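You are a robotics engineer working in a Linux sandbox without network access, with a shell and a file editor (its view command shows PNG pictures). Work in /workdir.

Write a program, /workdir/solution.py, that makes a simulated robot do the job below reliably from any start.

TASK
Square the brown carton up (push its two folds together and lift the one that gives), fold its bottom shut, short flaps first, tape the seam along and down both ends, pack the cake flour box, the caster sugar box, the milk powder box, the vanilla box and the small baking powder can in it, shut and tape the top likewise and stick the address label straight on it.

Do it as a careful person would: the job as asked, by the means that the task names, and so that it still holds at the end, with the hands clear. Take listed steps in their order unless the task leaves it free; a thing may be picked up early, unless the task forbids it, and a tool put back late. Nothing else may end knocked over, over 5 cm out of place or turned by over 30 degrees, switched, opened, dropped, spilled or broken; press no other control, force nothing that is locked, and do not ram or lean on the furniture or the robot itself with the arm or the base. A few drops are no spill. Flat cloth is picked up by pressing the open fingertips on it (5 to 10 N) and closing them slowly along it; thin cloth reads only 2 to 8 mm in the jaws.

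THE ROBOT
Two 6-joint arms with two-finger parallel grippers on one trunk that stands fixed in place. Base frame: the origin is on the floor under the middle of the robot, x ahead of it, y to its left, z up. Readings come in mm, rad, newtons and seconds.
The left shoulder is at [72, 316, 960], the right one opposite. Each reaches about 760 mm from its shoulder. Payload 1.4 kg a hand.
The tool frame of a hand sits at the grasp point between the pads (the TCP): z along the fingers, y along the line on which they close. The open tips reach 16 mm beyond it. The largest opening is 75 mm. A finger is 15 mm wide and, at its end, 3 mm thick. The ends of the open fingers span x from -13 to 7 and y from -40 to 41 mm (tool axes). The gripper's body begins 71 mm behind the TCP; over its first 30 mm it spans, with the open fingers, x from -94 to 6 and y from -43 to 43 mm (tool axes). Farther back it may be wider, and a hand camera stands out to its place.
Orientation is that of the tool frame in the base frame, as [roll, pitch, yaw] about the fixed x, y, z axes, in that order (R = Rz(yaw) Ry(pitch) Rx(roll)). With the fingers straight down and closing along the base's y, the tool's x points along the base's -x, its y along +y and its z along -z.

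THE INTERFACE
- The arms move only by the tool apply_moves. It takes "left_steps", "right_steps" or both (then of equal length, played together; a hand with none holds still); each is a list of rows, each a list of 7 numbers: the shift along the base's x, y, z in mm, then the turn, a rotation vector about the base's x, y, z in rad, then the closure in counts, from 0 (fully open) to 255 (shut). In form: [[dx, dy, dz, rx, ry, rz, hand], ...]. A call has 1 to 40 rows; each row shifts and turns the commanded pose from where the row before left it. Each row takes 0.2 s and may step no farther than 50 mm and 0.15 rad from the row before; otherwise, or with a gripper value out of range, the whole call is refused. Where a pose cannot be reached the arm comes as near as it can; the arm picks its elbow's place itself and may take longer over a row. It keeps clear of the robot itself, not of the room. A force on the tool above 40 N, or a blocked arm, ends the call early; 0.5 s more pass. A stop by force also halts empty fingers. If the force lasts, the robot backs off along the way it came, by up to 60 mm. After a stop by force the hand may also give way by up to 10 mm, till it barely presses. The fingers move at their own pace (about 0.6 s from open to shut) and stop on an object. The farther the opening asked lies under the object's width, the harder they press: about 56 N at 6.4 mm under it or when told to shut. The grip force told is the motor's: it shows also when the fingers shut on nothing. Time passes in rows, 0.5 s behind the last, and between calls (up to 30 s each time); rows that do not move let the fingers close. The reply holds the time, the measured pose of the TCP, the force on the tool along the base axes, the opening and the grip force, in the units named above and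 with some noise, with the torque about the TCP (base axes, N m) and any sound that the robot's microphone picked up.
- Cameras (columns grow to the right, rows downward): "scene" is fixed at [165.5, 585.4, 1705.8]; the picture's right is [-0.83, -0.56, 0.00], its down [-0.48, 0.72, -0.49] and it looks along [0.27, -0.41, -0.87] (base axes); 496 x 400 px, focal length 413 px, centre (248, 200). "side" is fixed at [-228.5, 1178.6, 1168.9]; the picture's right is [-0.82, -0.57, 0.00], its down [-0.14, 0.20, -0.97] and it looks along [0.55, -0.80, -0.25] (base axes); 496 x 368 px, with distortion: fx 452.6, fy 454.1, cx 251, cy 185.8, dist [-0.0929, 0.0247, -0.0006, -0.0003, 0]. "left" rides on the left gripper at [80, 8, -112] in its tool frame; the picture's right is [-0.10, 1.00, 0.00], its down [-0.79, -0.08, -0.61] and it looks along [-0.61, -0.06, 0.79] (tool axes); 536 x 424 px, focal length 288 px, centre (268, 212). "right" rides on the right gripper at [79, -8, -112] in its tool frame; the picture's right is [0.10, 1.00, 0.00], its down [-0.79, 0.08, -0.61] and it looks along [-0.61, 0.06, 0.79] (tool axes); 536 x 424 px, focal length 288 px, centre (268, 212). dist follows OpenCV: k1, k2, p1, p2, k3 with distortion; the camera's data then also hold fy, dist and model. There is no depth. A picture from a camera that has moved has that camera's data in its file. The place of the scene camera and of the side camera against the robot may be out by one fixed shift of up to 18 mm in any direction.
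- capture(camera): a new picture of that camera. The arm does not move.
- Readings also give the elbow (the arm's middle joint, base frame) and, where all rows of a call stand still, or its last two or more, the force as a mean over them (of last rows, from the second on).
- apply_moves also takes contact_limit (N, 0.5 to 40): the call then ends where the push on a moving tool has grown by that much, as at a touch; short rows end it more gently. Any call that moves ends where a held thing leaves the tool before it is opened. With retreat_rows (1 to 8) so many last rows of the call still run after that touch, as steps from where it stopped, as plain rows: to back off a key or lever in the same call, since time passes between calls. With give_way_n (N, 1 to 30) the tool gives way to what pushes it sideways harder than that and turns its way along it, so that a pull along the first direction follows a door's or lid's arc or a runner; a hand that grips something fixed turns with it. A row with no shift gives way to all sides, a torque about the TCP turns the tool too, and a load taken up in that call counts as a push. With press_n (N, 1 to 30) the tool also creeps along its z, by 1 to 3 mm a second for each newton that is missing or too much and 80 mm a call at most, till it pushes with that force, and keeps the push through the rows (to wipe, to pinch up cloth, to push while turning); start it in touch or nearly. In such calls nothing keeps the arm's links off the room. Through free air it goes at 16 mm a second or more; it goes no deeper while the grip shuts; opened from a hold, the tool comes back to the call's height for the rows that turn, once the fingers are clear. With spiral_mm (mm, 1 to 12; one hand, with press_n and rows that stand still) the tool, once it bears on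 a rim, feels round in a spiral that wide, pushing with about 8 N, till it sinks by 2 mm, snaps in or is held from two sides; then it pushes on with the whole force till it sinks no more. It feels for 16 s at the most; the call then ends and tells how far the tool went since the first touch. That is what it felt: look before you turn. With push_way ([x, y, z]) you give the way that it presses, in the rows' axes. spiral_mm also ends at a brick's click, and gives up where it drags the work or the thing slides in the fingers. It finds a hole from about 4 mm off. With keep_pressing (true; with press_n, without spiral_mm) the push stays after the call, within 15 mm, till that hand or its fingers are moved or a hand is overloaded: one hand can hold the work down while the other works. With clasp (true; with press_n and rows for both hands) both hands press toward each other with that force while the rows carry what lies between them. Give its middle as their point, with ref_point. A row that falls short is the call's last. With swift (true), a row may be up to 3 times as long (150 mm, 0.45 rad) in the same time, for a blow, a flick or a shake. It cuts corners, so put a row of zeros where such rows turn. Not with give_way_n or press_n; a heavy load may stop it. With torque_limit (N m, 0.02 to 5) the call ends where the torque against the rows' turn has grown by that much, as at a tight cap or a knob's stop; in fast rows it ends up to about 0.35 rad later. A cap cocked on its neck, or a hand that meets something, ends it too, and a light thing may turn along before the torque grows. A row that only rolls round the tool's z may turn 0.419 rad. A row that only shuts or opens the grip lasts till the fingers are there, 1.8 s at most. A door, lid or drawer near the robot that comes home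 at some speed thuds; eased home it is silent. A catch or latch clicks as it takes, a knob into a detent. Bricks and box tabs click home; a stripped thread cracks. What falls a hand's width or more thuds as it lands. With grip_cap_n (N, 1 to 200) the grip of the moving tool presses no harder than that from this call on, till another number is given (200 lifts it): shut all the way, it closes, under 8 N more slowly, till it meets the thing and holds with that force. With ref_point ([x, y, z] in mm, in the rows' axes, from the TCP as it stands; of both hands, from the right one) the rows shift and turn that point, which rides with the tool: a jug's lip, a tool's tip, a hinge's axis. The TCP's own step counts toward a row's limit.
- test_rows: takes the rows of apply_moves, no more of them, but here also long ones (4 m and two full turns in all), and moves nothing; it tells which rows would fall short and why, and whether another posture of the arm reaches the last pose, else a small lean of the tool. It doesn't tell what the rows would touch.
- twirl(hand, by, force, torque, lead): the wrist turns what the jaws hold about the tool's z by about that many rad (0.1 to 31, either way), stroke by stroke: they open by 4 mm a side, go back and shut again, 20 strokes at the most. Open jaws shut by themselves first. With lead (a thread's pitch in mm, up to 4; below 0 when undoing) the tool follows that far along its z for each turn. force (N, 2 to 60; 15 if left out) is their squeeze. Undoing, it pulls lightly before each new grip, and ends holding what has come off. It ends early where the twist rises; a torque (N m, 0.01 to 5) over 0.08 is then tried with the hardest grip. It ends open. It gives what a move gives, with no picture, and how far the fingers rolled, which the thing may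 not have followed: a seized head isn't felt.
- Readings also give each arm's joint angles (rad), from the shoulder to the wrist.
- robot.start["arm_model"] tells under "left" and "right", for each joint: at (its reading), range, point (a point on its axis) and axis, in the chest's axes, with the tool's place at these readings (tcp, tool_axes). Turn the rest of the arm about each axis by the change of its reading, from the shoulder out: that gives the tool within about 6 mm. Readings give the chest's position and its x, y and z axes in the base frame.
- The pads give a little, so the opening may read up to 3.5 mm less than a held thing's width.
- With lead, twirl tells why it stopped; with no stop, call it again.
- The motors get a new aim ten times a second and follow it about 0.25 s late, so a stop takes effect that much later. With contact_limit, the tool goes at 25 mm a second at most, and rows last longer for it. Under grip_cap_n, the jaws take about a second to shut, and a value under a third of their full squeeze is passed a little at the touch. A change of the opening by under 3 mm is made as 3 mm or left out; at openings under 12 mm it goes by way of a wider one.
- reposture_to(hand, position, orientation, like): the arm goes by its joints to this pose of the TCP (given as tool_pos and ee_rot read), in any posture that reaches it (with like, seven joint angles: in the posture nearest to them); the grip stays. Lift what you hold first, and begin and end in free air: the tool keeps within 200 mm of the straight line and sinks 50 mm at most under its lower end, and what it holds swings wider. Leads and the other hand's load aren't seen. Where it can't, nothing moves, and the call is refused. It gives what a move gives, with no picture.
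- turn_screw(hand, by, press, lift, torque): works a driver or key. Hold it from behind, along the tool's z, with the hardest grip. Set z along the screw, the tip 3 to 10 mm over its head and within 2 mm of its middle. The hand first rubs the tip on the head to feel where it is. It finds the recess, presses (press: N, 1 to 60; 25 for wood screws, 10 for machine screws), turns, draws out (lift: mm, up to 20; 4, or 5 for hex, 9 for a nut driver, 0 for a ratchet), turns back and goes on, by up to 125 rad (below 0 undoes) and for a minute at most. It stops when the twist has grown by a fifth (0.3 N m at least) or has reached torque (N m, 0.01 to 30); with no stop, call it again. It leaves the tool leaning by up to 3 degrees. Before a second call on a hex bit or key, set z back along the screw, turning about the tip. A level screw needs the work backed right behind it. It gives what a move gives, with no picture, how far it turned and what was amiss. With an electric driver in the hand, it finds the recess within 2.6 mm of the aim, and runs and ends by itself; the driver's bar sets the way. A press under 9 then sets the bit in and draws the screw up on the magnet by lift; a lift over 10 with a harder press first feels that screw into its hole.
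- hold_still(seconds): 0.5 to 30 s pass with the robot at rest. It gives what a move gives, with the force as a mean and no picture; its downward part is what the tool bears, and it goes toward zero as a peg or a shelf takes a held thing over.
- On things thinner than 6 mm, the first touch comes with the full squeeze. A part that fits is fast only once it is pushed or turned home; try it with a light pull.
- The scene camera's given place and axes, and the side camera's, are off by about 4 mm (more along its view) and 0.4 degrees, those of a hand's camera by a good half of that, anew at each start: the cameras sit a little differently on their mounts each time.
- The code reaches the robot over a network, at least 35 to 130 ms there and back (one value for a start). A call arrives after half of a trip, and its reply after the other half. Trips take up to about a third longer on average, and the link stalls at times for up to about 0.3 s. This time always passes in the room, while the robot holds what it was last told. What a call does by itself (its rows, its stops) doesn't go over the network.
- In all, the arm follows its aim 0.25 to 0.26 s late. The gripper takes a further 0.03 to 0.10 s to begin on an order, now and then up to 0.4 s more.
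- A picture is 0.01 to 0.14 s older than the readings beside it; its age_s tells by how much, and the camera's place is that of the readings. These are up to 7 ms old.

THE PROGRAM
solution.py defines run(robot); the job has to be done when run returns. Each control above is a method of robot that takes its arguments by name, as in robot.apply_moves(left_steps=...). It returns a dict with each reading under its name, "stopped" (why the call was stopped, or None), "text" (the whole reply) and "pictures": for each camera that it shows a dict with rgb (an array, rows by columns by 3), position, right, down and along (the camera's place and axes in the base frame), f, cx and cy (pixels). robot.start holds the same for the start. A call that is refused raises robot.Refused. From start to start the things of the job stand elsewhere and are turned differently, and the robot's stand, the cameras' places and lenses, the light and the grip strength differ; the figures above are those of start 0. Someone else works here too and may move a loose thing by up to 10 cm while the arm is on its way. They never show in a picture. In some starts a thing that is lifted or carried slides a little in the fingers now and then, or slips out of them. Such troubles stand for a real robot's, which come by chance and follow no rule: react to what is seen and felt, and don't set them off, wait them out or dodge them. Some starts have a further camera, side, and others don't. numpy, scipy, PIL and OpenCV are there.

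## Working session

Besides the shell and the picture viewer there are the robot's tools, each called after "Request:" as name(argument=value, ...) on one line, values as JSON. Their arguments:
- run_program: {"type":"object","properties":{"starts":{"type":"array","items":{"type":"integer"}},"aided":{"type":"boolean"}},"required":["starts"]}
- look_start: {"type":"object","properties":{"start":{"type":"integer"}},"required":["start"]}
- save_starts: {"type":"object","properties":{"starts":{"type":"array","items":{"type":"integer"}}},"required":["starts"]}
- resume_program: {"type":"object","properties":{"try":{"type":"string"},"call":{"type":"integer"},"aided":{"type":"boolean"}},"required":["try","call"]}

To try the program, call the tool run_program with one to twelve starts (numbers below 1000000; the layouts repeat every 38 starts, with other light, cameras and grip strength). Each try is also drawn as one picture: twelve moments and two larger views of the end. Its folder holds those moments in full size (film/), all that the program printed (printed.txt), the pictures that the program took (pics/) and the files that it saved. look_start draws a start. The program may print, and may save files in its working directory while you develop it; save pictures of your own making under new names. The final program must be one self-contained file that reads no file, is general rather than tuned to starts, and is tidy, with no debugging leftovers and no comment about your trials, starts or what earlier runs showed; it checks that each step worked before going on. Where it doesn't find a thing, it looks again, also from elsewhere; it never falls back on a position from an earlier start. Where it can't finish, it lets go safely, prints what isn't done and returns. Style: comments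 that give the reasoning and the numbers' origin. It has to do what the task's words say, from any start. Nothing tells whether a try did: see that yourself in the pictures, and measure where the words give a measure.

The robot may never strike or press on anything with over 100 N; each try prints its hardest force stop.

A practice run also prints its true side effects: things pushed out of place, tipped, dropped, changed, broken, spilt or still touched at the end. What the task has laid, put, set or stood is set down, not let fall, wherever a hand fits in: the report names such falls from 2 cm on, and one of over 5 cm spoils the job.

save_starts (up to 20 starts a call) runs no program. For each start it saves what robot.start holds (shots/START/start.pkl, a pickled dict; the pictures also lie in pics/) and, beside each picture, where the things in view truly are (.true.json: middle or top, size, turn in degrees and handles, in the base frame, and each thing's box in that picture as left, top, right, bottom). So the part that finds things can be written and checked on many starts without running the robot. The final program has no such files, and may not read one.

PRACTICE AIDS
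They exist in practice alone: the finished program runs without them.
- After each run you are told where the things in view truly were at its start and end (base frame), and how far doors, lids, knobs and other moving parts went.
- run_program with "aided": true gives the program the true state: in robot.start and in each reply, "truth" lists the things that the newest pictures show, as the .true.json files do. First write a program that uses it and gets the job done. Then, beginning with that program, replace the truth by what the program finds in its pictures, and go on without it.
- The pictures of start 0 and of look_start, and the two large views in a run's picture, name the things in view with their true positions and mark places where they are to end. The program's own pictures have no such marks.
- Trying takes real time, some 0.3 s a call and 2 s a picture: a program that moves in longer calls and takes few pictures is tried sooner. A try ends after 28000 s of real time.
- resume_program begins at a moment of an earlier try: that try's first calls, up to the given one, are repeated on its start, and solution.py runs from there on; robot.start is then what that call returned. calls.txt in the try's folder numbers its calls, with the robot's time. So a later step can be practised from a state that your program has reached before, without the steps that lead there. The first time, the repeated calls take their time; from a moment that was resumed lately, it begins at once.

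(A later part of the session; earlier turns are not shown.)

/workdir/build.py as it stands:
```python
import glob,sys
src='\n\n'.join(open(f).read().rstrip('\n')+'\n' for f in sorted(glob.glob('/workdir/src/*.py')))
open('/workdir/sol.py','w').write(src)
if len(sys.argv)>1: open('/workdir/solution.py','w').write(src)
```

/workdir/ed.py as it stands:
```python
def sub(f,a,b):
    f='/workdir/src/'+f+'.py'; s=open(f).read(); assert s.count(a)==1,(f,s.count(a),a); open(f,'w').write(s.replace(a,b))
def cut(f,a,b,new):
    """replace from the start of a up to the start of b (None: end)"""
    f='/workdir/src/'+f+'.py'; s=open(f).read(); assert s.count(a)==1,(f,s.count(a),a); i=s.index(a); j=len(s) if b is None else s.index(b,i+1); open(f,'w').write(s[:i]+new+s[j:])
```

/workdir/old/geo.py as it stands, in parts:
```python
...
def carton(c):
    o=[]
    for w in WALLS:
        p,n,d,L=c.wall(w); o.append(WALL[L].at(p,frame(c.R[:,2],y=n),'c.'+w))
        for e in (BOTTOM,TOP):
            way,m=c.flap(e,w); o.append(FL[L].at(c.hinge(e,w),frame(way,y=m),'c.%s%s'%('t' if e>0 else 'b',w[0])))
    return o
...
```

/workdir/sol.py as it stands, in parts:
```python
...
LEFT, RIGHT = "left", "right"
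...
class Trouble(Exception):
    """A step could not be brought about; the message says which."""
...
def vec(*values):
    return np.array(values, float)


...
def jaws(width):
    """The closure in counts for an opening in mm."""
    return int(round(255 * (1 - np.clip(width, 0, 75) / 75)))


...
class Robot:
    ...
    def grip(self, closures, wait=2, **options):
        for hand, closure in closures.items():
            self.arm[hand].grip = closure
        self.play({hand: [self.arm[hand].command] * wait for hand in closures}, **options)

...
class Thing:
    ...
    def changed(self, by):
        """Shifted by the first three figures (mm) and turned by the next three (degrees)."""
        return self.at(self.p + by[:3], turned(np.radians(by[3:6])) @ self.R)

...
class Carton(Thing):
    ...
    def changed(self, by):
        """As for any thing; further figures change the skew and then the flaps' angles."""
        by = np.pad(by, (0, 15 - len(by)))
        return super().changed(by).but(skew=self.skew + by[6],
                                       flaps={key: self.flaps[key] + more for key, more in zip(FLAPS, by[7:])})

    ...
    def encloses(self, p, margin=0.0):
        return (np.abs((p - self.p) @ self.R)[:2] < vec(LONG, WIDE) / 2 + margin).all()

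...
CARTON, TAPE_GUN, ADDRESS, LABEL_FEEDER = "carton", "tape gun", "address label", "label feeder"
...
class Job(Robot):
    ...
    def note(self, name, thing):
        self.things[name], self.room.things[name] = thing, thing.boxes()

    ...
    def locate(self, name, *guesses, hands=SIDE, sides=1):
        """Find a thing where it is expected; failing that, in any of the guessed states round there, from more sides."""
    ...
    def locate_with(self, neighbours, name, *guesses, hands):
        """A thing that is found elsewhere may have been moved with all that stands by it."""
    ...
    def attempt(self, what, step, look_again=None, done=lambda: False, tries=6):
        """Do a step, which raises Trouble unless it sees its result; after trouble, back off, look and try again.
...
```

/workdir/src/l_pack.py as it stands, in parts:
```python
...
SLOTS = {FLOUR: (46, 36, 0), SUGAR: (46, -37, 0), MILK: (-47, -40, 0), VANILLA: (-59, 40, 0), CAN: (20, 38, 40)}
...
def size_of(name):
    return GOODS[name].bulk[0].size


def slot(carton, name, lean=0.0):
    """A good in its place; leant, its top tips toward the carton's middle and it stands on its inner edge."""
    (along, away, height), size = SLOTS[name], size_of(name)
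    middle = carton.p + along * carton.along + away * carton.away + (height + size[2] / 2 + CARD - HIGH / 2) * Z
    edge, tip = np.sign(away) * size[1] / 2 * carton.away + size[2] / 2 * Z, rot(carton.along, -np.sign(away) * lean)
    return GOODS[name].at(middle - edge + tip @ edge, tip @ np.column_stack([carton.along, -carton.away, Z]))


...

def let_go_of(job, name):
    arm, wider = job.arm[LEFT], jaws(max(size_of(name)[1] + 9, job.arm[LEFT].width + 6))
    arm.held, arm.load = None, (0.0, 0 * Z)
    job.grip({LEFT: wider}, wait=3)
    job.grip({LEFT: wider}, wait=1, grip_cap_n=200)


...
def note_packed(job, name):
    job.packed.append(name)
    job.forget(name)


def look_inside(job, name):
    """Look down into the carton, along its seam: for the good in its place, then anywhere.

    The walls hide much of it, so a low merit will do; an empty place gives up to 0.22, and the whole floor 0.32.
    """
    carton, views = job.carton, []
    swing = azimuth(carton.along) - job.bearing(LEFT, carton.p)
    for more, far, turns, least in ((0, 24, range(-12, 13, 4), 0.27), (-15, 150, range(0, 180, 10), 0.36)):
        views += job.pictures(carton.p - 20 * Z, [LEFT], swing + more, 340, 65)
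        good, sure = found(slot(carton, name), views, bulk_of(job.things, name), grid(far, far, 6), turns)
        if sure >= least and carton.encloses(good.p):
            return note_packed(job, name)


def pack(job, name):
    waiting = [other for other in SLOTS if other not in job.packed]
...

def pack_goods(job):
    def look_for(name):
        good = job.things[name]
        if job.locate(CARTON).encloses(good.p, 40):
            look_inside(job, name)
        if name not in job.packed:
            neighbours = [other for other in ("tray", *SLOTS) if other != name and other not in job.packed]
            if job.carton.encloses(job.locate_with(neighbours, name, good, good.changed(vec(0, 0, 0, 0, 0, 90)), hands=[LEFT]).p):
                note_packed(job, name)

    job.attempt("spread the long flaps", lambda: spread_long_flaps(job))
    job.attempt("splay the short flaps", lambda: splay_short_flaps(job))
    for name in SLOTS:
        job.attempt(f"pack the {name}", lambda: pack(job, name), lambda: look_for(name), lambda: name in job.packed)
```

```bash
cd /workdir && grep -n "grip_cap_n\|job.grip(\|self.grip(" src/*.py; cat src/z_run.py; grep -rhoE ".{0,200}out of reach.{0,300}" runs/*/log.txt runs/*/printed.txt runs/*/moves.txt 2>/dev/null | sort | uniq | head -20
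```

```text
src/g_job.py:75:        self.grip({hand: SHUT for hand in hands}, wait=4 if any(self.arm[hand].width > 3 for hand in hands) else 1)
src/g_job.py:202:                self.grip({arm.hand: jaws(arm.width + 20 * (arm.grip == SHUT and arm.width > 1))})
src/h_erect.py:234:        job.grip({LEFT: SHUT}, wait=5)
src/h_erect.py:240:    job.grip({LEFT: jaws(40)}, wait=3)
src/i_shut.py:126:    job.grip({LEFT: SHUT}, wait=5)
src/i_shut.py:137:    job.grip({LEFT: jaws(30)}, wait=3)
src/j_tape.py:24:    job.grip({RIGHT: SHUT}, wait=5)
src/j_tape.py:29:    job.grip({RIGHT: jaws(GUN_JAWS)}, wait=3)
src/l_pack.py:156:    job.grip({LEFT: wider}, wait=3)
src/l_pack.py:157:    job.grip({LEFT: wider}, wait=1, grip_cap_n=200)
src/l_pack.py:206:        job.grip({LEFT: SHUT}, wait=6, grip_cap_n=GOODS_GRIP)
src/m_label.py:111:    job.grip({RIGHT: jaws(label_jaws(pitch))}, wait=3)
src/m_label.py:141:    job.grip({RIGHT: jaws(10)}, wait=4)
# ----------------------------------------------------------------------------------------------
# The job from beginning to end.
# ----------------------------------------------------------------------------------------------
def get_gun_ready(job):
    move_gun(job, "turn the tape gun", lambda: gun_resting_place(job))


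def erect_carton(job):
    job.attempt("square the carton up", lambda: square_up(job), lambda: find_lying(job, job.carton.skew),
                lambda: is_square(job.carton), tries=9)


def stand_carton(job):
    """If it slips from the fingers, it falls back toward the robot, perhaps out of square and too near to be pinched."""
    def stand_up():
        if job.best_choice(PICK_UP, job.carton)[0] <= 0:
            slide_carton(job, lying_place(job, [PICK_UP]))
        carry(job, [], shutting(job))

    fallen = [lying(job.carton, skew).changed(np.r_[-70 * X, 0, 0, 0]) for skew in (90, 72, 108, 54)]
    job.attempt("stand the carton up", stand_up, lambda: job.locate(CARTON, job.carton, *fallen), lambda: job.carton.stands)


def shut_bottom(job):
    fold_shut(job, 166)


def tape_bottom(job):
    tape_seam(job, [CLASP])


def set_upright(job):
    job.attempt("turn the carton over", lambda: turn_over(job), lambda: find_rolled(job), lambda: UP not in job.carton.taped)


def shut_top(job):
    fold_shut(job, 140)


def tape_top(job):
    tape_seam(job, [])


def put_gun_back(job):
    move_gun(job, "put the tape gun back", lambda: job.gun_home)


STEPS = [("finding the things", look_round), ("readying the tape gun", get_gun_ready), ("squaring the carton up", erect_carton),
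         ("standing it up", stand_carton), ("folding the bottom shut", shut_bottom), ("taping the bottom", tape_bottom),
         ("turning the carton over", set_upright), ("packing", pack_goods), ("folding the top shut", shut_top),
         ("taping the top", tape_top), ("sticking the label on", stick_label), ("putting the tape gun back", put_gun_back)]


def run(robot):
    job = Job(robot)
    for k, (_, step) in enumerate(STEPS):
        try:
            step(job)
        except Trouble as trouble:
            print(f"Stopped: {trouble}. Not done: {', '.join(name for name, _ in STEPS[k:])}.")
            break
    job.withdraw()
    with suppress(Trouble):
        job.travel(PARKED)
   ! 165 handle:5 left hand out of reach, approached as far as the arm can: row 1 (row 1: the arm would meet the robot's body; short by 5.0 mm and 0.035 rad)
   ! 167 relax:2 left hand out of reach, approached as far as the arm can: row 1 (row 1: the arm would meet the robot's body; short by 6.0 mm and 0.017 rad)
   ! 176 apply_moves right hand out of reach, approached as far as the arm can: row 1 (row 1: the arm would meet the robot's body; short by 36.0 mm and 0.105 rad) | stops so far: 1
   ! 178 apply_moves right hand out of reach, approached as far as the arm can: row 1 (row 1: the arm would meet the robot's body; short by 24.0 mm and 0.07 rad) | stops so far: 1
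   ! 178 handle:5 left hand out of reach, approached as far as the arm can: row 1 (row 1: the arm would meet the robot's body; short by 3.0 mm and 0.0 rad)
   ! 179 relax:2 left hand out of reach, approached as far as the arm can: row 1 (row 1: the arm would meet the robot's body; short by 6.0 mm and 0.017 rad)
   ! 184 apply_moves right hand out of reach, approached as far as the arm can: row 2 (row 2: the arm would meet the robot's body; short by 13.0 mm and 0.017 rad) | stops so far: 2, the hardest at 52 N
   ! 185 apply_moves right hand out of reach, approached as far as the arm can: row 1 (row 1: the arm would meet the robot's body; short by 29.0 mm and 0.035 rad) | stops so far: 2, the hardest at 52 N
   ! 189 apply_moves right hand out of reach, approached as far as the arm can: row 1 (row 1: the arm would meet the robot's body; short by 24.0 mm and 0.052 rad) | stops so far: 3, the hardest at 52 N
   ! 191 apply_moves right hand out of reach, approached as far as the arm can: row 1 (row 1: the arm would meet the robot's body; short by 25.0 mm and 0.07 rad) | stops so far: 3, the hardest at 52 N
   ! 193 apply_moves right hand out of reach, approached as far as the arm can: row 1 (row 1: the arm would meet the robot's body; short by 24.0 mm and 0.07 rad) | stops so far: 3, the hardest at 52 N
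   ! 195 apply_moves right hand out of reach, approached as far as the arm can: row 1 (row 1: the arm would meet the robot's body; short by 25.0 mm and 0.07 rad) | stops so far: 3, the hardest at 52 N
   ! 197 apply_moves right hand out of reach, approached as far as the arm can: row 1 (row 1: the arm would meet the robot's body; short by 24.0 mm and 0.07 rad) | stops so far: 3, the hardest at 52 N
   ! 199 apply_moves right hand out of reach, approached as far as the arm can: row 1 (row 1: the arm would meet the robot's body; short by 24.0 mm and 0.07 rad) | stops so far: 3, the hardest at 52 N
   ! 202 apply_moves right hand out of reach, approached as far as the arm can: row 1 (row 1: the arm would meet the robot's body; short by 33.0 mm and 0.07 rad) | stops so far: 4, the hardest at 56 N
   ! 227 apply_moves left hand out of reach, approached as far as the arm can: row 2 (row 2: the arm would meet the other arm; short by 42.0 mm and 0.122 rad)
   ! 230 apply_moves right hand out of reach, approached as far as the arm can: row 1 (row 1: the arm would meet the other arm; short by 5.0 mm and 0.0 rad)
   ! 241 apply_moves right hand out of reach, approached as far as the arm can: row 11 (row 11: the arm would meet the other arm; short by 5.0 mm and 0.017 rad)
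   ! 244 apply_moves right hand out of reach, approached as far as the arm can: row 1 (row 1: the arm would meet the other arm; short by 7.0 mm and 0.035 rad)
   ! 291 apply_moves right hand out of reach, approached as far as the arm can: row 5 (row 5: the arm would meet the other arm; short by 11.0 mm and 0.0 rad) | the left forearm leant on something, up to 4 N | heard: rip
```

```bash
cd /workdir && cat src/h_erect.py
```

```text
# ----------------------------------------------------------------------------------------------
# From the flat carton to one that stands square with its bottom up.
# ----------------------------------------------------------------------------------------------
# A flat fold opens only if it is pushed at its hinge, between the two layers. With the hands leant by
# 35 degrees, the upper corner of the fingertips is there when the lower one is on the table: at the
# left fold with shut jaws, at the right one, which hovers 5 mm, with the jaws 7 mm open. Once the
# carton has been bent, that fold's height is not known well enough: it is then taken between the
# fingers, against the lower one, with the upper one on top. As (opening, the hinge in tool axes):
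AT_HINGE, CAGED = {LEFT: (0, TOE - 3 * Y), RIGHT: (7, TOE + 6.5 * Y)}, (28, TOE - vec(0, 9.5, 14))
CREEP = 10    # seconds in which a crease that is held gives all that it will; it then keeps 0.6 of its angle


def fold_hold(carton, hand):
    return CAGED if hand == RIGHT and carton.skew > FLAT else AT_HINGE[hand]


def fold_push(carton, hand, p, tilt):
    return with_point(p, rot(carton.away, -SIDE[hand] * 35) @ pointing(tilt, azimuth(carton.away)), fold_hold(carton, hand)[1])


def lying(carton, skew):
    """The carton risen to this skew, with its near wall still where it lies on the table."""
    risen = carton.but(skew=skew)
    return risen.at(risen.p + carton.wall(NEAR)[0] - risen.wall(NEAR)[0], risen.R)


def fold(carton, hand, offset):
    """A point on the left or right fold, so far from its middle away from the robot."""
    return carton.wall(NEAR if hand == LEFT else FAR)[0] + SIDE[hand] * LONG / 2 * carton.along + offset * carton.away


def chord(carton):
    """The fingertips' corners are blunt: in touch with both folds they read 6 mm less than the folds lie apart."""
    return np.linalg.norm(fold(carton, LEFT, 0) - fold(carton, RIGHT, 0)) - 6


def roof_press(carton, skew, tilt, height):
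    """The left fingertip on the wall that is uppermost, 70 mm from the right fold."""
    p = fold(lying(carton, skew), RIGHT, 0) + 70 * carton.along + (CARD + height) * Z
    return with_point(p, leaning(LEFT, carton.along, 18, tilt), TOE + 3 * Y)


def straining(hand, pose, force):
    """The pose that is commanded for the hand to push its fold with this force: the robot keeps that, too, off its body."""
    q = joints_for(hand, *pose)[0]
    return pose_at(hand, q + torques(hand, q, force, TOE) / STIFFNESS)


def opening(carton, offset, *tilts):
    """Over the folds, at them, pushing them, and with the right one raised."""
    def stage(skew, gap=0.0, height=0.0):
        spots = (fold(lying(carton, skew), hand, offset) + s * gap * carton.along + height * Z for hand, s in SIDE.items())
        return {hand: fold_push(carton, hand, spot, tilt) for hand, spot, tilt in zip(SIDE, spots, tilts)}

    stages = [stage(carton.skew, 6), stage(carton.skew, 35, 48), stage(45), stage(100)]
    return stages + [{hand: straining(hand, pose, -SIDE[hand] * 12 * carton.along) for hand, pose in stages[0].items()}]


SQUARE = Work(opening, (-25, -10, -38), (33, 21, 44), (33, 21, 44), touches=("table",))
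OVERFOLD = Work(lambda carton, tilt: [{LEFT: roof_press(carton, skew, tilt, height)} for skew, height in ((95, 40), (138, 0))],
                (12, 22, 32))


def open_folds(job):
    """Push the folds together, and lead the right one up along its arc."""
    carton, (offset, *tilts) = job.carton, job.choose(SQUARE)
    along, flat = carton.along, is_flat(carton)

    def pose(hand, p):
        return fold_push(carton, hand, p, tilts[hand == RIGHT])

    def tip(hand):
        return job.arm[hand].point(job.arm[hand].touch)

    def span():
        return np.linalg.norm(tip(LEFT) - tip(RIGHT))

    def go(left, *rights, force=0.0, speed=60):
        for hand, arm in job.arm.items():
            # Under the push the left wrist would buckle, and lift its fingertip off the hinge, unless it bore on the table.
            arm.push = -force * (SIDE[hand] * unit(left - rights[-1]) + 0.2 * (hand == LEFT) * Z)
        job.lead_both(*({LEFT: pose(LEFT, left), RIGHT: pose(RIGHT, p)} for p in rights), speed=speed, wait=1)

    left = fold(carton, LEFT, offset) + 5 * along
    right = fold(carton, RIGHT, offset) - (17 if carton.skew > FLAT else 7) * along - 1.3 * Z
    for hand, arm in job.arm.items():
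        width, arm.touch = fold_hold(carton, hand)
        arm.grip = jaws(width)
    job.approach({LEFT: pose(LEFT, left + 60 * Z), RIGHT: pose(RIGHT, right + 60 * Z)})
    go(left + 18 * Z, right + 18 * Z)
    job.settle(*SIDE, tries=2)
    # Touching the table tells its height better than pictures do. The left hand stays on it as a stop.
    go(left - 4 * Z, right - 4 * Z * flat, speed=40)
    # The right one creeps straight up to its fold, and hops where its rubber jams on the table; what stops a hop is the fold.
    floor, jams = tip(RIGHT)[2], 0
    for _ in range(14):
        here, missing = tip(RIGHT), span() - chord(carton)
        ground, high = vec(*right[:2], floor) + (here - right) @ along * along, here[2] > floor + 2.2
        if high:
            way = [ground - 3 * Z + min(missing - 1, 0) * along]
        elif missing > (2.5 if jams < 2 else 8):
            way = [ground + 5 * Z - along] * bool(jams) + [ground + 2 * bool(jams) * Z + min(missing + 4, 9) * along]
        else:
            break
        job.lead(RIGHT, *(pose(RIGHT, p) for p in way), speed=30, wait=1)
        jams = 0 if (tip(RIGHT) - here) @ along >= 2 else jams + (not high)
    left, right = tip(LEFT), vec(*tip(RIGHT)[:2], floor)
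    for force, sink in ((4, 3), (9, 2)) if flat else ():
        go(left - 3 * Z, right - sink * Z, force=force)
        require(abs(span() - chord(carton)) < 8, "the fingers are not on the folds")
    left, right, closed = tip(LEFT) - 5 * Z, tip(RIGHT), span()
    hinge = right - WIDE * (Z * sind(carton.skew) - along * cosd(carton.skew))
    skew = carton.skew
    # The creases resist with 0.45 N m. Nearly flat, that takes 20 N, for want of leverage; then less and less.
    for goal, force in ((4, 15), (9, 20), (16, 17), (24, 12), (45, 6), (70, 3), (100, 3)):
        if goal > skew:
            angles = np.linspace(skew, goal, 2 + int((goal - skew) / 12))[1:]
            go(left, *(hinge + WIDE * (Z * sind(angle) - along * cosd(angle)) for angle in angles), force=force)
            skew = goal
            # The fold may run well ahead of its aim, or behind it: the fingertip's height tells how far it has come.
            risen = lying(carton, np.degrees(np.arcsin(np.clip((tip(RIGHT) - hinge)[2] / WIDE, sind(FLAT), 1))))
            job.note(CARTON, risen)
            if flat and goal <= 45:
                gained, due = closed - span(), chord(carton) - chord(risen)
                require(gained < due + 20, "a finger slipped off its fold")
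                if goal >= 24 and gained < due / 2 - 1:
                    # The carton is coming up flat, like a board: it is laid down again.
                    go(left, right, force=9)
                    job.note(CARTON, carton)
                    raise Trouble("the fold did not give")
    carton = lying(carton, 100)
    job.note(CARTON, carton.at(carton.p + along * ((tip(RIGHT) - fold(carton, RIGHT, 0)) @ along), carton.R))


def square_up(job):
    """Open the carton, and bend it on to its stop at 135 degrees, from where it springs back to square."""
    for _ in range(3):
        if is_flat(job.carton) and not job.suits(OPENING_UP, job.carton):
            drag_flat(job, lying_place(job, OPENING_UP))
    (tilt,) = job.choose(OVERFOLD)
    open_folds(job)
    carton, left, right = job.carton, job.arm[LEFT], job.arm[RIGHT]
    left.push = 0 * Z
    job.shift(LEFT, 35 * carton.along + 48 * Z)
    job.travel({LEFT: roof_press(carton, 100, tilt, 30)}, wait=1)
    job.settle(LEFT, tries=1)
    left.touch = TOE
    job.lead(LEFT, roof_press(carton, 100, tilt, 0), (*roof_press(carton, 100, tilt, -4), -2.5 * Z), speed=50, wait=1)
    right.push = 0 * Z
    job.lead(RIGHT, shifted(right.aim, 10 * Z - 25 * carton.along), shifted(right.aim, 40 * Z - 70 * carton.along))
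    job.lead(LEFT, *(roof_press(carton, skew, tilt, -5.5) for skew in np.linspace(105, 138, 6)), speed=60, wait=1)
    job.pause(CREEP + 2)
    job.lead(LEFT, *((*roof_press(carton, skew, tilt, height), 0 * Z) for skew, height in
                     ((130, -4), (122, -3), (115, -3), (108, -2), (101, -1), (95, 0), (95, 40))), speed=70)
    require(is_square(find_lying(job, 92)), "the carton sprang back out of square")


def is_flat(carton):
    return carton.skew < 8


def is_square(carton):
    return abs(carton.skew - 90) < 9


def find_lying(job, skew):
    """The skew of a carton that is nearly flat is found to within 1.5 degrees."""
    carton = job.locate(CARTON, *(lying(job.carton, guess) for guess in (skew, FLAT, 7, 20, 40, 60, 78, 92, 108)))
    job.note(CARTON, carton.but(skew=FLAT) if carton.skew < FLAT + 1.5 else carton)
    return job.carton


# Carrying the carton by a long flap, as (pitch, share of the way, gap to the table). An edge that dragged
# along the seam would shear the carton, so that part of the way, and the turn, come when it is highest.
# Picked up lying, it hangs up to 8 degrees and 25 mm lower than it is led. It is therefore carried aslant,
# where the wrist reaches higher, is set on its front edge, and is rolled upright about that.
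RAISING = [(0, 0, 0), (11, 0, 0), (22, 0, 0), (38, 0, 8), (55, 0.35, 36), (74, 0.7, 50), (76, 1, 50), (76, 1, 28), (83, 1, 17),
           (90, 1, 3), (90, 1, -1)]
HOISTING = [(0, 0, 0), (0, 0, 10), (0, 0, 26), (0, 1, 26), (0, 1, 3), (0, 1, -1)]
SAG = 4    # degrees by which the carton's weight bends the flap that it hangs from


def pinching(states, wall, lean, aside, bends):
    """Stages that lead the carton through (state, flap's bend) pairs, with the way onto its flap before and off it after."""
    def stage(k, off=False):
        # Off the flap, the fingertips clear its edge by 10 to 20 mm. Leant more, the hand needs less reach upward.
        (state, bent), above = states[k], off and states[k][0].stands
        return {LEFT: flap_pinch(state, wall, state.flaps[UP, wall] + bent, 52 if above else lean, aside + 25 * above,
                                 59 + 45 * off + 11 * above, bends[k]), CARTON: state}

    return [stage(0, True), *map(stage, range(len(states))), stage(-1, True)]


def carrying(carton, goal, wall, lean, aside, bend=0.0):
    """Stages that stand the carton at the goal. If it lies, it is taken by its roof's flap.

    The hand cannot lie level so near the robot: it begins steeper by bend degrees, and the flap bends that much.
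    """
    turn, way = azimuth(goal.along) - azimuth(carton.along), goal.p - carton.p
    across, plan, states = way @ carton.away * carton.away, HOISTING if carton.stands else RAISING, []
    for pitch, share, gap in plan:
        R = rot(Z, share ** 3 * turn) @ rot(carton.along, pitch) @ carton.R
        p = carton.p + share * across + share ** 3 * (way - across + (HIGH + 2 * FLAP) * R[:, 2])
        states.append((carton.at(p, R).resting(gap), -SAG * (gap > 0)))
    return pinching(states, wall, lean, aside, [max(bend - pitch, 0) for pitch, _, _ in plan])


def shearing(carton, wall, lean, aside):
    """Stages that square the standing carton: bent in, the flap presses the opposite edge down while its own wall is moved."""
    square = carton.but(skew=92.0)
    square = square.at(square.p + carton.wall(OPPOSITE[wall])[0] - square.wall(OPPOSITE[wall])[0], square.R)
    return pinching([(carton, 0), (carton, 10), (square, 10), (square, 0)], wall, lean, aside, [0] * 4)


STANDING_PINCHES = list(product((NEAR, FAR), (34, 20), (-20, 20)))
LYING_PINCHES = [(FAR, lean, aside, bend) for bend in (22, 32, 40) for aside in (-20, -55, 20) for lean in (34, 22, 44)]
PICK_UP = Work(lambda carton, pinch: pinching([(lying(carton, 90) if is_flat(carton) else carton, 0)], *pinch[:3], pinch[3:])[:2],
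               LYING_PINCHES)
OPENING_UP = [SQUARE, OVERFOLD, PICK_UP]
SHEAR = Work(lambda carton, pinch: shearing(carton, *pinch), STANDING_PINCHES)


def handle(job, work, state):
    """Pinch a long flap, take the carton through the stages of this work, and let go."""
    stages, arm, lies = work.stages(state, *job.choose(work, state)), job.arm[LEFT], not job.carton.stands
    before, first, *way, landing, last, after = (stage[LEFT] for stage in stages)
    arm.grip, arm.touch = jaws(44), 0 * Z
    job.approach({LEFT: before})
    job.lead(LEFT, first, speed=70, wait=1)
    arm.grip = SHUT
    if lies:
        job.lead(LEFT, *(shifted(first, height * Z) for height in (0, 4, 10, 16)), way.pop(0), way.pop(0), speed=80, wait=1)
    else:
        job.grip({LEFT: SHUT}, wait=5)
    require(1 < arm.width < 6, "the fingers missed the flap")
    job.note(CARTON, stages[-1][CARTON].resting())
    job.lead(LEFT, *way, speed=100, wait=2)
    job.lead(LEFT, landing, last, speed=30, wait=2)
    job.catch_up([LEFT], Z)
    job.grip({LEFT: jaws(40)}, wait=3)
    job.lead(LEFT, after, wait=1)
    job.locate(CARTON)


def carry(job, works, later):
    """Stand the carton, whether it lies or stands, where these works can be done, and if it can be the later ones too."""
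    carton = job.carton
    pinches = [pinch for pinch in (STANDING_PINCHES if carton.stands else LYING_PINCHES)
               if job.ease(carrying(carton, carton, *pinch)[:2]) > 0]
    require(pinches, "the fingers cannot get at a long flap")
    way = Work(lambda goal, pinch: carrying(carton, goal, *pinch), pinches)
    upright = Carton(carton.p, np.column_stack([carton.along, -carton.away, Z])).resting()
    handle(job, way, job.standing_place([*works, way], later, upright))


def flat_press(carton, hand, tilt, out, offset, height):
    """A fingertip on the flat carton, so far out along the seam and offset away from the robot."""
    p = carton.p * [1, 1, 0] + SIDE[hand] * out * carton.along + offset * carton.away + (TABLE + 8 + height) * Z
    return touching(p, Z, leaning(hand, carton.along, min(out / 4.4, 25), tilt))


def dragging(goal):
    return Work(lambda carton, out, offset, tilt: [{hand: flat_press(state, hand, tilt, out, offset, height) for hand in SIDE}
                                                   for state in (carton, goal) for height in (0, 40)],
                (140, 110, 88), (-15, 25), (20, 32, 44), touches=("table",))


def lying_place(job, works):
    """The best place for these works that the lying carton can be slid to."""
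    carton = job.carton
    rim = np.array([(x, y, 0, 0) for x, y in product(np.linspace(-1, 1, 13), np.linspace(-1, 1, 9)) if 1 in (abs(x), abs(y))])
    rim[:, :2] *= (LONG + WIDE * abs(cosd(carton.skew))) / 2, HIGH / 2 + FLAP

    def gap(state):
        axes = np.column_stack([state.along, -state.away, Z])
        return job.room.clearance(carried(rim, vec(*state.p[:2], TABLE + 4), axes), but=(CARTON, "table"))

    places, heading = [], azimuth(carton.along)
    for dx, dy, turn in product(range(-75, 166, 15), range(-60, 61, 12), range(-28, 29, 7)):
        state = carton.put(carton.p[0] + dx, carton.p[1] + dy, heading + turn)
        if gap(state) > 4 and gap(carton.put(*(state.p + carton.p)[:2] / 2, heading + turn / 2)) > min(4, gap(carton)) - 2:
            places.append((state, (np.hypot(dx, dy) + 2 * abs(turn)) / 1500 + np.exp((job.table_edge + 100 - state.p[0]) / 8)))
    goal = job.best_place(works, places)
    require(goal, "there is no place on the table where the carton can be set up")
    return goal


def drag_flat(job, goal):
    """Drag the flat carton there by two fingertips."""
    carton = job.carton
    if distance(goal.pose, carton.pose) < 1:
        return
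    out, offset, tilt = job.choose(dragging(goal))

    def stage(state, height, force):
        # The card slides on the table at 0.3 of the load; the rubber tips hold on it at more.
        drag = 0.3 * force * (state is goal) * (goal.p - carton.p) / (np.linalg.norm(goal.p - carton.p) + 10)
        return {hand: (*flat_press(state, hand, tilt, out, offset, height), drag - force * Z) for hand in SIDE}

    for arm in job.arm.values():
        arm.grip, arm.touch = SHUT, TIP
    job.approach({hand: flat_press(carton, hand, tilt, out, offset, 40) for hand in SIDE})
    job.lead_both(stage(carton, 0, 0), stage(carton, -3, 3), speed=40, wait=1)
    job.lead_both(stage(goal, -3, 3), speed=40, wait=2)
    job.catch_up(SIDE, X + Y)
    job.relax()
    job.lead_both({hand: shifted(arm.aim, 40 * Z) for hand, arm in job.arm.items()}, speed=80)
    job.note(CARTON, goal)
    find_lying(job, carton.skew)
```

```bash
cd /workdir && cat > /tmp/e1.py <<'EOF'
from ed import *
sub('l_pack', '''def let_go_of(job, name):
    arm, wider = job.arm[LEFT], jaws(max(size_of(name)[1] + 9, job.arm[LEFT].width + 6))
    arm.held, arm.load = None, (0.0, 0 * Z)
    job.grip({LEFT: wider}, wait=3)
    job.grip({LEFT: wider}, wait=1, grip_cap_n=200)
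''', '''def let_go_of(job, name, good):
    """The cap on the grip is lifted only when the jaws are off the good, but then in any case."""
    arm, wider = job.arm[LEFT], jaws(max(size_of(name)[1] + 9, job.arm[LEFT].width + 6))
    arm.held, arm.load = None, (0.0, 0 * Z)
    job.note(name, good)
    try:
        job.grip({LEFT: wider}, wait=3)
    finally:
        job.grip({LEFT: wider}, wait=1, grip_cap_n=200)
''')
sub('l_pack', '''        let_go_of(job, name)
        job.note(name, good)
        raise
    let_go_of(job, name)
    job.note(name, slot(job.carton, name))
''', '''        let_go_of(job, name, good)
        raise
    let_go_of(job, name, slot(job.carton, name))
''')
cut('l_pack', 'def pack_goods(job):', '    job.attempt("spread the long flaps"', '''def look_beside(job, name):
    good, neighbours = job.things[name], [other for other in ("tray", *SLOTS) if other != name and other not in job.packed]
    if job.carton.encloses(job.locate_with(neighbours, name, good, good.changed(vec(0, 0, 0, 0, 0, 90)), hands=[LEFT]).p):
        note_packed(job, name)


def look_for(job, name):
    """In the carton and beside it: first where the good was last known to be."""
    within = job.locate(CARTON).encloses(job.things[name].p, 40)
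    first, second = (look_inside, look_beside) if within else (look_beside, look_inside)
    try:
        first(job, name)
    except Trouble:
        second(job, name)


def pack_goods(job):
''')
sub('l_pack', 'lambda: look_for(name)', 'lambda: look_for(job, name)')
sub('l_pack', '''            return note_packed(job, name)

''', '''            return note_packed(job, name)
    raise Trouble(f"the {name} is not to be seen")

''')
EOF
cat ed.py; PYTHONPATH=/workdir python3 /tmp/e1.py; sed -n 150,270p src/l_pack.py
```

```text
def sub(f,a,b):
    f='/workdir/src/'+f+'.py'; s=open(f).read(); assert s.count(a)==1,(f,s.count(a),a); open(f,'w').write(s.replace(a,b))
def cut(f,a,b,new):
    """replace from the start of a up to the start of b (None: end)"""
    f='/workdir/src/'+f+'.py'; s=open(f).read(); assert s.count(a)==1,(f,s.count(a),a); i=s.index(a); j=len(s) if b is None else s.index(b,i+1); open(f,'w').write(s[:i]+new+s[j:])
    return -5 < job.arm[LEFT].width - size_of(name)[1] < 9


def let_go_of(job, name, good):
    """The cap on the grip is lifted only when the jaws are off the good, but then in any case."""
    arm, wider = job.arm[LEFT], jaws(max(size_of(name)[1] + 9, job.arm[LEFT].width + 6))
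    arm.held, arm.load = None, (0.0, 0 * Z)
    job.note(name, good)
    try:
        job.grip({LEFT: wider}, wait=3)
    finally:
        job.grip({LEFT: wider}, wait=1, grip_cap_n=200)


def stow(job, name, lean, grasp):
    job.bring(LEFT, lambda carton: lowering(carton, name, lean, grasp, [185])[0])
    require(has_good(job, name), "it slipped out of the fingers")
    # A hand that stops short has set the good on its neighbour: there is room toward the right end.
    for along in (0, -9):
        low, down = (shifted(pose, along * job.carton.along) for pose in lowering(job.carton, name, lean, grasp, (42, -1)))
        job.lead(LEFT, low, speed=90, wait=1)
        job.settle(LEFT, tries=1)
        job.lead(LEFT, down, speed=40, wait=1)
        if job.arm[LEFT].pose()[0][2] < down[0][2] + 13:
            break


def note_packed(job, name):
    job.packed.append(name)
    job.forget(name)


def look_inside(job, name):
    """Look down into the carton, along its seam: for the good in its place, then anywhere.

    The walls hide much of it, so a low merit will do; an empty place gives up to 0.22, and the whole floor 0.32.
    """
    carton, views = job.carton, []
    swing = azimuth(carton.along) - job.bearing(LEFT, carton.p)
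    for more, far, turns, least in ((0, 24, range(-12, 13, 4), 0.27), (-15, 150, range(0, 180, 10), 0.36)):
        views += job.pictures(carton.p - 20 * Z, [LEFT], swing + more, 340, 65)
        good, sure = found(slot(carton, name), views, bulk_of(job.things, name), grid(far, far, 6), turns)
        if sure >= least and carton.encloses(good.p):
            return note_packed(job, name)
    raise Trouble(f"the {name} is not to be seen")


def pack(job, name):
    waiting = [other for other in SLOTS if other not in job.packed]
    arrange(job, packing(job, [name]), packing(job, waiting[1:]))
    arm, size, good = job.arm[LEFT], size_of(name), job.things[name]
    lean, pitch, offset, spare, turn, cant, righted = way_in(job, name)
    grasp, before, over = picking(good, pitch, offset, turn, cant, righted)
    depth = 17 + size[1] / 2 * sind(abs(cant))
    held = Box(*hold_of(good, goods_grasp(good, pitch - righted, offset, depth)), size)
    arm.grip, arm.touch = jaws(size[1] + spare), 0 * Z
    job.approach({LEFT: over}, name)
    job.lead(LEFT, before, wait=1)
    job.settle(LEFT, tries=2)
    job.lead(LEFT, grasp, speed=60, wait=1)
    try:
        job.grip({LEFT: SHUT}, wait=6, grip_cap_n=GOODS_GRIP)
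        require(has_good(job, name), "the fingers missed it")
        # The goods weigh about as much as water does, less two fifths.
        arm.held, arm.load = np.column_stack([held.corners(), np.full(8, 4)]), (size.prod() / 170000, held.p)
        del job.room.things[name]
        job.lead(LEFT, before, over, speed=100)
        stow(job, name, lean, (pitch, offset, depth))
        require(has_good(job, name), "it slipped out of the fingers")
    except Trouble:
        if has_good(job, name):
            job.withdraw()
            job.travel({LEFT: over})
            job.lead(LEFT, before, grasp, speed=60, wait=2)
        elif arm.held is not None:
            good = job.under_hand(LEFT, good, (held.p, held.R))
        let_go_of(job, name, good)
        raise
    let_go_of(job, name, slot(job.carton, name))
    job.lead(LEFT, *lowering(job.carton, name, lean, (pitch, offset, depth), [175]), speed=100)
    require(job.locate(CARTON).encloses(job.things[name].p), "it was set down beside the carton")
    note_packed(job, name)


def look_beside(job, name):
    good, neighbours = job.things[name], [other for other in ("tray", *SLOTS) if other != name and other not in job.packed]
    if job.carton.encloses(job.locate_with(neighbours, name, good, good.changed(vec(0, 0, 0, 0, 0, 90)), hands=[LEFT]).p):
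        note_packed(job, name)


def look_for(job, name):
    """In the carton and beside it: first where the good was last known to be."""
    within = job.locate(CARTON).encloses(job.things[name].p, 40)
    first, second = (look_inside, look_beside) if within else (look_beside, look_inside)
    try:
        first(job, name)
    except Trouble:
        second(job, name)


def pack_goods(job):
    job.attempt("spread the long flaps", lambda: spread_long_flaps(job))
    job.attempt("splay the short flaps", lambda: splay_short_flaps(job))
    for name in SLOTS:
        job.attempt(f"pack the {name}", lambda: pack(job, name), lambda: look_for(job, name), lambda: name in job.packed)
```

```bash
cd /workdir && cat runs/118_start301/printed.txt; cat runs/118_start304/printed.txt; ls runs/118_start301/pics | head -60; sed -n 35,100p runs/118_start301/calls.txt | tr '\n' ';'; cat src/k_move.py
```

```text
While trying to square the carton up: the carton sprang back out of square.
While trying to square the carton up: the hands have no room for the next step.
While trying to square the carton up: the hands have no room for the next step.
While trying to square the carton up: the hands have no room for the next step.
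While trying to square the carton up: the hands have no room for the next step.
While trying to square the carton up: the hands have no room for the next step.
While trying to square the carton up: the hands have no room for the next step.
While trying to pack the cake flour box: the cake flour box is not where it was.
While trying to fold a long flap: the carton is not where it was.
While trying to pack the cake flour box: the cake flour box is not where it was.
While trying to bend a short flap: the hands have no room for the next step.
While trying to bend a short flap: the hands have no room for the next step.
000_left.json
000_left.png
000_right.json
000_right.png
000_scene.json
000_scene.png
000_side.json
000_side.png
002_left.json
002_left.png
003_right.json
003_right.png
006_left.json
006_left.png
007_right.json
007_right.png
009_left.json
009_left.png
010_right.json
010_right.png
013_left.json
013_left.png
014_right.json
014_right.png
016_left.json
016_left.png
017_right.json
017_right.png
020_left.json
020_left.png
021_right.json
021_right.png
024_left.json
024_left.png
025_right.json
025_right.png
028_left.json
028_left.png
029_right.json
029_right.png
031_left.json
031_left.png
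032_right.json
032_right.png
036_left.json
036_left.png
040_right.json
040_right.png
043_right.json
043_right.png
057_right.json
057_right.png
062_left.json
062_left.png
063_right.json
063_right.png
094_left.json
094_left.png
095_right.json
095_right.png
35 85.6 s capture;36 86.8 s apply_moves;37 87.8 s apply_moves;38 88.8 s apply_moves;39 90.0 s apply_moves;40 92.0 s apply_moves;41 97.8 s apply_moves;42 99.7 s apply_moves;43 100.9 s apply_moves;44 104.3 s apply_moves;45 106.1 s apply_moves;46 106.2 s capture;47 111.2 s apply_moves;48 112.2 s apply_moves;49 113.2 s apply_moves;50 113.3 s capture;51 113.4 s capture;52 115.1 s apply_moves;53 116.1 s apply_moves;54 117.1 s apply_moves;55 118.5 s apply_moves;56 119.7 s apply_moves;57 120.9 s apply_moves;58 121.9 s apply_moves;59 122.9 s apply_moves;60 123.9 s apply_moves;61 124.9 s apply_moves;62 125.9 s apply_moves;63 127.2 s apply_moves;64 128.4 s apply_moves;65 130.4 s apply_moves;66 132.4 s apply_moves;67 135.0 s apply_moves;68 136.0 s apply_moves;69 142.9 s apply_moves;70 144.5 s apply_moves;71 145.7 s apply_moves;72 148.9 s apply_moves;73 161.5 s hold_still;74 165.1 s apply_moves;75 168.2 s apply_moves;76 169.8 s apply_moves;77 169.8 s capture;78 169.9 s capture;79 181.0 s apply_moves;80 182.0 s apply_moves;81 182.8 s apply_moves;82 182.9 s capture;83 183.0 s capture;84 184.7 s apply_moves;85 185.6 s apply_moves;86 186.4 s apply_moves;87 186.5 s capture;88 186.6 s capture;89 188.3 s apply_moves;90 189.1 s apply_moves;91 189.9 s apply_moves;92 190.0 s capture;93 190.1 s capture;94 191.8 s apply_moves;95 192.6 s apply_moves;96 193.4 s apply_moves;97 193.5 s capture;98 193.6 s capture;99 195.3 s apply_moves;100 196.2 s apply_moves;# ----------------------------------------------------------------------------------------------
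# Moving the erect carton with two fingertips: sliding it, turning it round, and turning it over.
# ----------------------------------------------------------------------------------------------
# The very end of a finger slides on card with next to no friction. Its outer side holds, as long as the wall's
# normal is 1.3 times nearer to the closing direction than to the fingers'. These turns do, for a normal along x.
POKE_TURNS = [rot(X, swing) @ rot(Y, lean) @ frame(-Z, y=X) @ rot(Z, roll + half)
              for lean, rolls in ((33, (-22, 0, 22)), (24, (-50, -25, 0, 25, 50)), (15, (-66, -45, 45, 66)))
              for roll, half, swing in product(rolls, (0, 180), range(-75, 76, 15))]


def poke(p, normal, R):
    """The fingers' end is centred on p, so that it rolls from corner to corner and does not drag the wall along."""
    return with_point(p - ((TIP_CORNERS - TIP) @ (normal @ R)).min() * normal, R)


def pokes(job, hand, spots):
    """The smoothest run of poses that keeps a fingertip on the spots (point, normal, carton), for as many as can be reached."""
    fixed, layers, total, last = job.room.boxes(but=(CARTON,)), [], None, None
    for p, normal, carton in spots:
        options, boxes, to_wall = [], fixed + carton.boxes(), frame(Z - normal[2] * normal, x=normal)
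        for pose in (poke(p, normal, to_wall @ R) for R in POKE_TURNS):
            q, room = joints_for(hand, *pose, job.arm[hand].offset)
            if room > 0.1 and (last is None or np.linalg.norm(last - q * JOINT_LEVER, axis=1).min() < 260):
                # The farther from the touch, the more room is asked for.
                balls = arm_balls(hand, q, 0)
                far = np.linalg.norm(balls[:, :3] - p, axis=1)
                gap = gaps((balls + np.outer(np.clip(0.12 * far - 3, 0, 14), (0, 0, 0, 1)))[far > 26], boxes).min()
                if gap > 0 and job.arm[hand].room(shifted(pose, 22 * normal)) > 0.02:
                    options.append((pose, q * JOINT_LEVER, 60 * max(0, 0.4 - room) + 6 * max(0, 4 - gap)))
        if not options:
            break
        poses, postures, costs = zip(*options)
        sums = np.zeros((len(poses), 1)) if last is None else total + (cdist(postures, last) / 20) ** 2
        total, last = sums.min(1) + costs, np.array(postures)
        layers.append((poses, sums.argmin(1)))
    way, k = [], layers and total.argmin()
    for poses, before in reversed(layers):
        way.insert(0, poses[k])
        k = before[k]
    return way


def clasping(job, states, wall, height, asides):
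    """Take the carton through these states between the right fingertip on a wall and the left one opposite.

    They lie so far over the walls' middles and, anticlockwise, aside of them. Returns for how many states the arms' reach
    lasts, and the function that does it. A squeeze of 8 N holds 5 N; the table's friction on the full carton is some 2 N.
    """
    def spot(state, name, aside):
        middle, normal, _, _ = state.wall(name)
        return middle + CARD * normal + aside * cross(Z, normal) + height * Z, normal, state

    spots = {hand: [spot(state, name, aside) for state in states]
             for hand, name, aside in zip(SIDE, (OPPOSITE[wall], wall), asides)}
    ways = {hand: pokes(job, hand, spots[hand]) for hand in SIDE}
    count = min(map(len, ways.values()))

    def stage(k, gap, squeeze=0.0):
        return {hand: (*shifted(ways[hand][k], gap * spots[hand][k][1]), -squeeze * spots[hand][k][1] * [1, 1, 0])
                for hand in SIDE}

    def act():
        for arm in job.arm.values():
            arm.grip, arm.touch = SHUT, TIP
        job.approach({hand: pose[:2] for hand, pose in stage(0, 20).items()})
        job.lead_both(stage(0, -4), speed=40, wait=1)
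        job.lead_both(*(stage(k, -4, 8) for k in range(count)), speed=60, wait=2)
        job.lead_both(stage(count - 1, 0), stage(count - 1, 22), speed=50)
        job.locate(CARTON, states[count - 1])

    return count, act


def on_the_way(carton, goal, turn):
    shares = np.linspace(0, 1, int(abs(turn) / 16) + 3)
    return [carton.put(*(carton.p + share * (goal.p - carton.p))[:2], azimuth(carton.along) + share * turn) for share in shares]


def slide_carton(job, goal):
    """Clasp it by the middles of its end walls; where flaps overhang them, by its long walls, or beside or under the flaps."""
    states, plans = on_the_way(job.carton, goal, azimuth(goal.along) - azimuth(job.carton.along)), []
    for wall, height, aside in ((RIGHT, 5, 0), (NEAR, 10, 0), (RIGHT, 10, 56), (NEAR, 10, 60), (RIGHT, -30, 0)):
        plans.append(clasping(job, states, wall, height, (aside, -aside)))
        if plans[-1][0] == len(states):
            break
    count, act = max(plans, key=lambda plan: plan[0])
    require(count > 1, "the fingers cannot get at the carton's walls")
    act()


def turning_stroke(job, goal, most):
    """Clasp two opposite walls and turn the carton anticlockwise; 6 mm off their middles the squeeze itself helps."""
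    carton, plans = job.carton, []
    for wall in WALLS:
        # The right fingertip can follow its wall from the side near the robot round to the far side.
        start = azimuth(carton.wall(wall)[1])
        turn = min(most, -35 - start)
        if start > -168 and turn > 5:
            states = on_the_way(carton, goal, turn)
            count, act = clasping(job, states, wall, 20, (6, 6))
            plans.append((turn * (count - 1) / (len(states) - 1), act))
    turn, act = max(plans, key=lambda plan: plan[0], default=(0, None))
    require(turn > 5, "the fingers cannot get at the carton's walls")
    act()


def turn_round(job, goal):
    """Turn the carton anticlockwise till it stands as the goal does, with its ends swapped."""
    def missing():
        return (azimuth(goal.along) + 180 - azimuth(job.carton.along) + 45) % 360 - 45

    for _ in range(6):
        if missing() < 9:
            return job.note(CARTON, job.carton.ends_swapped())
        job.attempt("turn the carton round", lambda: turning_stroke(job, goal, missing()), done=lambda: missing() < 9)
    raise Trouble("could not turn the carton round")


def arrange(job, works, later=(), headings=HEADINGS):
    """See to it that the carton stands square, where these works can be done, and if it can be the later ones too."""
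    for _ in range(3):
        carton = job.carton
        if not job.suits(works, carton):
            goal = job.standing_place(works, later, carton, headings)
            elsewhere = distance(goal.pose, carton.pose) > 10
            if elsewhere and carton.firm:
                slide_carton(job, goal)
            elif elsewhere:
                carry(job, works, later)
        # Pushed at its ends, a carton that is more than 7 degrees out of square folds up.
        if not job.carton.firm and abs(job.carton.skew - 90) > 5:
            handle(job, SHEAR, job.carton)


def pivot_of(carton):
    """Where the carton is to hang: 41 mm from its middle toward the open end, which is 30 mm beyond its centre of gravity.

    Bottom up, it has to begin tipping while it still rests on the table, else it breaks loose late and swings wildly.
    For that the pivot lies 20 mm aside: the carton's 1.2 N then outdo the fingertips' friction of about 15 N mm.
    """
    return carton.p - 41 * carton.taped[0] * (carton.R[:, 2] + 0.49 * carton.stands * carton.away)


def pivot_stages(carton, tilts, places):
    """The fingertips on the end walls, at each (away from the pivot, height over the table, gap)."""
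    under = pivot_of(carton) * [1, 1, 0] + TABLE * Z
    return [{hand: end_clasp(hand, under + away * carton.away + height * Z, carton.along, gap, tilt)
             for hand, tilt in zip(SIDE, tilts)} for away, height, gap in places]


# Its corners lie up to 137 mm from the pivot. It hangs 30 degrees short of upright, and is rolled the rest on the table.
HANGING = 152
ROLLING_OFF = ((-55, HANGING), (-52, 142), (-20, 124), (0, 97))
CLASP_TILTS = ((20, 34), (20, 45), (34, 34), (10, 45))
CLASP = Work(lambda carton, tilts: pivot_stages(carton.but(taped=(UP,)), tilts, ((0, 80, 24), (15, HANGING, 0))), CLASP_TILTS)
UNCLASP = Work(lambda carton, tilts: pivot_stages(carton, tilts, ((*ROLLING_OFF[0], 0), (*ROLLING_OFF[-1], 24))), CLASP_TILTS)


def rolled(carton, angle):
    """With its taped end turned so far away from the robot, from straight up."""
    R = rot(carton.along, angle) @ np.column_stack([carton.along, -carton.away, Z])
    carton = (carton if UP in carton.taped else carton.faces_swapped()).at(carton.p, R).resting()
    return carton.faces_swapped() if angle == 180 else carton


def find_rolled(job):
    """Upright and bottom up, the carton has the same outline; the tape on top tells them apart."""
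    carton = job.locate(CARTON, job.carton, *(rolled(job.carton, angle) for angle in (180, 90, -90)))
    if carton.stands:
        seam = rolled(carton, 0).top + np.outer(range(-90, 91, 15), carton.along)
        bottom_up = tape_on(job.pictures(carton.p + 20 * Z, SIDE), seam, carton.away, Z).mean() > 0.6
        if bottom_up != (UP in carton.taped):
            job.locate(CARTON, rolled(carton, 0 if bottom_up else 180))


def turn_over(job):
    """Lifted by two fingertips, the carton tips over between them by itself, whether it stands bottom up or lies on a side."""
    arrange(job, [CLASP])
    carton = job.carton
    goal = job.standing_place([UNCLASP], [*OPENING, *packing(job, SLOTS)], rolled(carton, 180), range(100, 131, 5))
    (tilts,) = job.choose(Work(lambda state, tilts: CLASP.stages(state, tilts) + UNCLASP.stages(goal, tilts), CLASP_TILTS))
    # From its side it hangs straight, so it is set down with no more roll than the way it came asks for.
    way = 1 if carton.stands else 0.4 * np.sign(carton.R[:, 2] @ carton.away)
    low = pivot_of(carton)[2] - TABLE

    def stage(state, away, height, gap=-3.0, squeeze=5.0):
        poses, = pivot_stages(state, tilts, [(way * away, height, gap)])
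        return {hand: (*pose, squeeze * (0.12 * Z - SIDE[hand] * state.along)) for hand, pose in poses.items()}

    for arm in job.arm.values():
        arm.grip, arm.touch = SHUT, TIP
    job.approach({hand: pose[:2] for hand, pose in stage(carton, 0, low, 24).items()})
    job.lead_both(stage(carton, 0, low, -5, 0), speed=40, wait=1)
    job.lead_both(stage(carton, 0, low), speed=40, wait=2)
    job.lead_both(stage(carton, 15, low + 12), stage(carton, 15, 115), speed=30)
    # Slowly while its corners pass under the pivot, for little damps the swing.
    job.lead_both(stage(carton, 15, HANGING), speed=10, wait=4)
    job.note(CARTON, goal)
    job.lead_both(stage(goal, *ROLLING_OFF[0]), speed=40, wait=3)
    job.lead_both(*(stage(goal, *place) for place in ROLLING_OFF[1:]), speed=25, wait=2)
    job.lead_both(*(stage(goal, *ROLLING_OFF[-1], gap, 0) for gap in (0, 25)), speed=50)
    find_rolled(job)
    require(UP not in job.carton.taped, "the carton did not tip over")
```

```bash
cd /workdir && cat pics.py; python3 pics.py runs/118_start301 62,63,94,95 2 1.0; ls runs/118_start301/film; cat rp.sh; cat stub.sh
```

```text
import sys,cv2,numpy as np,glob
from montage import montage
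def show(run,names,cols=4,scale=0.6,f='/workdir/v/a.png'):
    ims=[]
    for n in names:
        for p in sorted(glob.glob(f'/workdir/runs/{run}/pics/{n:03d}_*.png')):
            im=np.ascontiguousarray(cv2.imread(p)[:330][::-1,::-1]); cv2.putText(im,p.split('/')[-1][:-4],(5,22),0,0.8,(0,255,255),2); ims.append(im)
    cv2.imwrite(f,montage(ims,cols,scale))
if __name__=='__main__': show(sys.argv[1],[int(x) for x in sys.argv[2].split(',')],*(eval(a) for a in sys.argv[3:]))
00_0s.png
01_71s.png
02_111s.png
03_181s.png
04_255s.png
05_379s.png
06_604s.png
07_834s.png
08_1085s.png
09_1274s.png
10_1495s.png
11_1693s.png
# replay and wait for the end: rp.sh run [force]
cd /workdir; export OPENBLAS_NUM_THREADS=1; python3 rep.py "$@" 2>&1 | cat
cd /workdir; python3 build.py
cat > solution.py <<E
import sys; sys.path.insert(0,'/workdir')
from dev import *
def run(robot): main(robot,$1)
E
python3 -c "import solution" && echo okTraceback (most recent call last):
  File "/workdir/pics.py", line 9, in <module>
    if __name__=='__main__': show(sys.argv[1],[int(x) for x in sys.argv[2].split(',')],*(eval(a) for a in sys.argv[3:]))
                             ~~~~^^^^^^^^^^^^^^^^^^^^^^^^^^^^^^^^^^^^^^^^^^^^^^^^^^^^^^^^^^^^^^^^^^^^^^^^^^^^^^^^^^^^^^^
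  File "/workdir/pics.py", line 8, in show
    cv2.imwrite(f,montage(ims,cols,scale))
                  ~~~~~~~^^^^^^^^^^^^^^^^
  File "/workdir/montage.py", line 10, in montage
    h=max(i.shape[0] for i in ims); w=max(i.shape[1] for i in ims)
ValueError: max() iterable argument is empty
```

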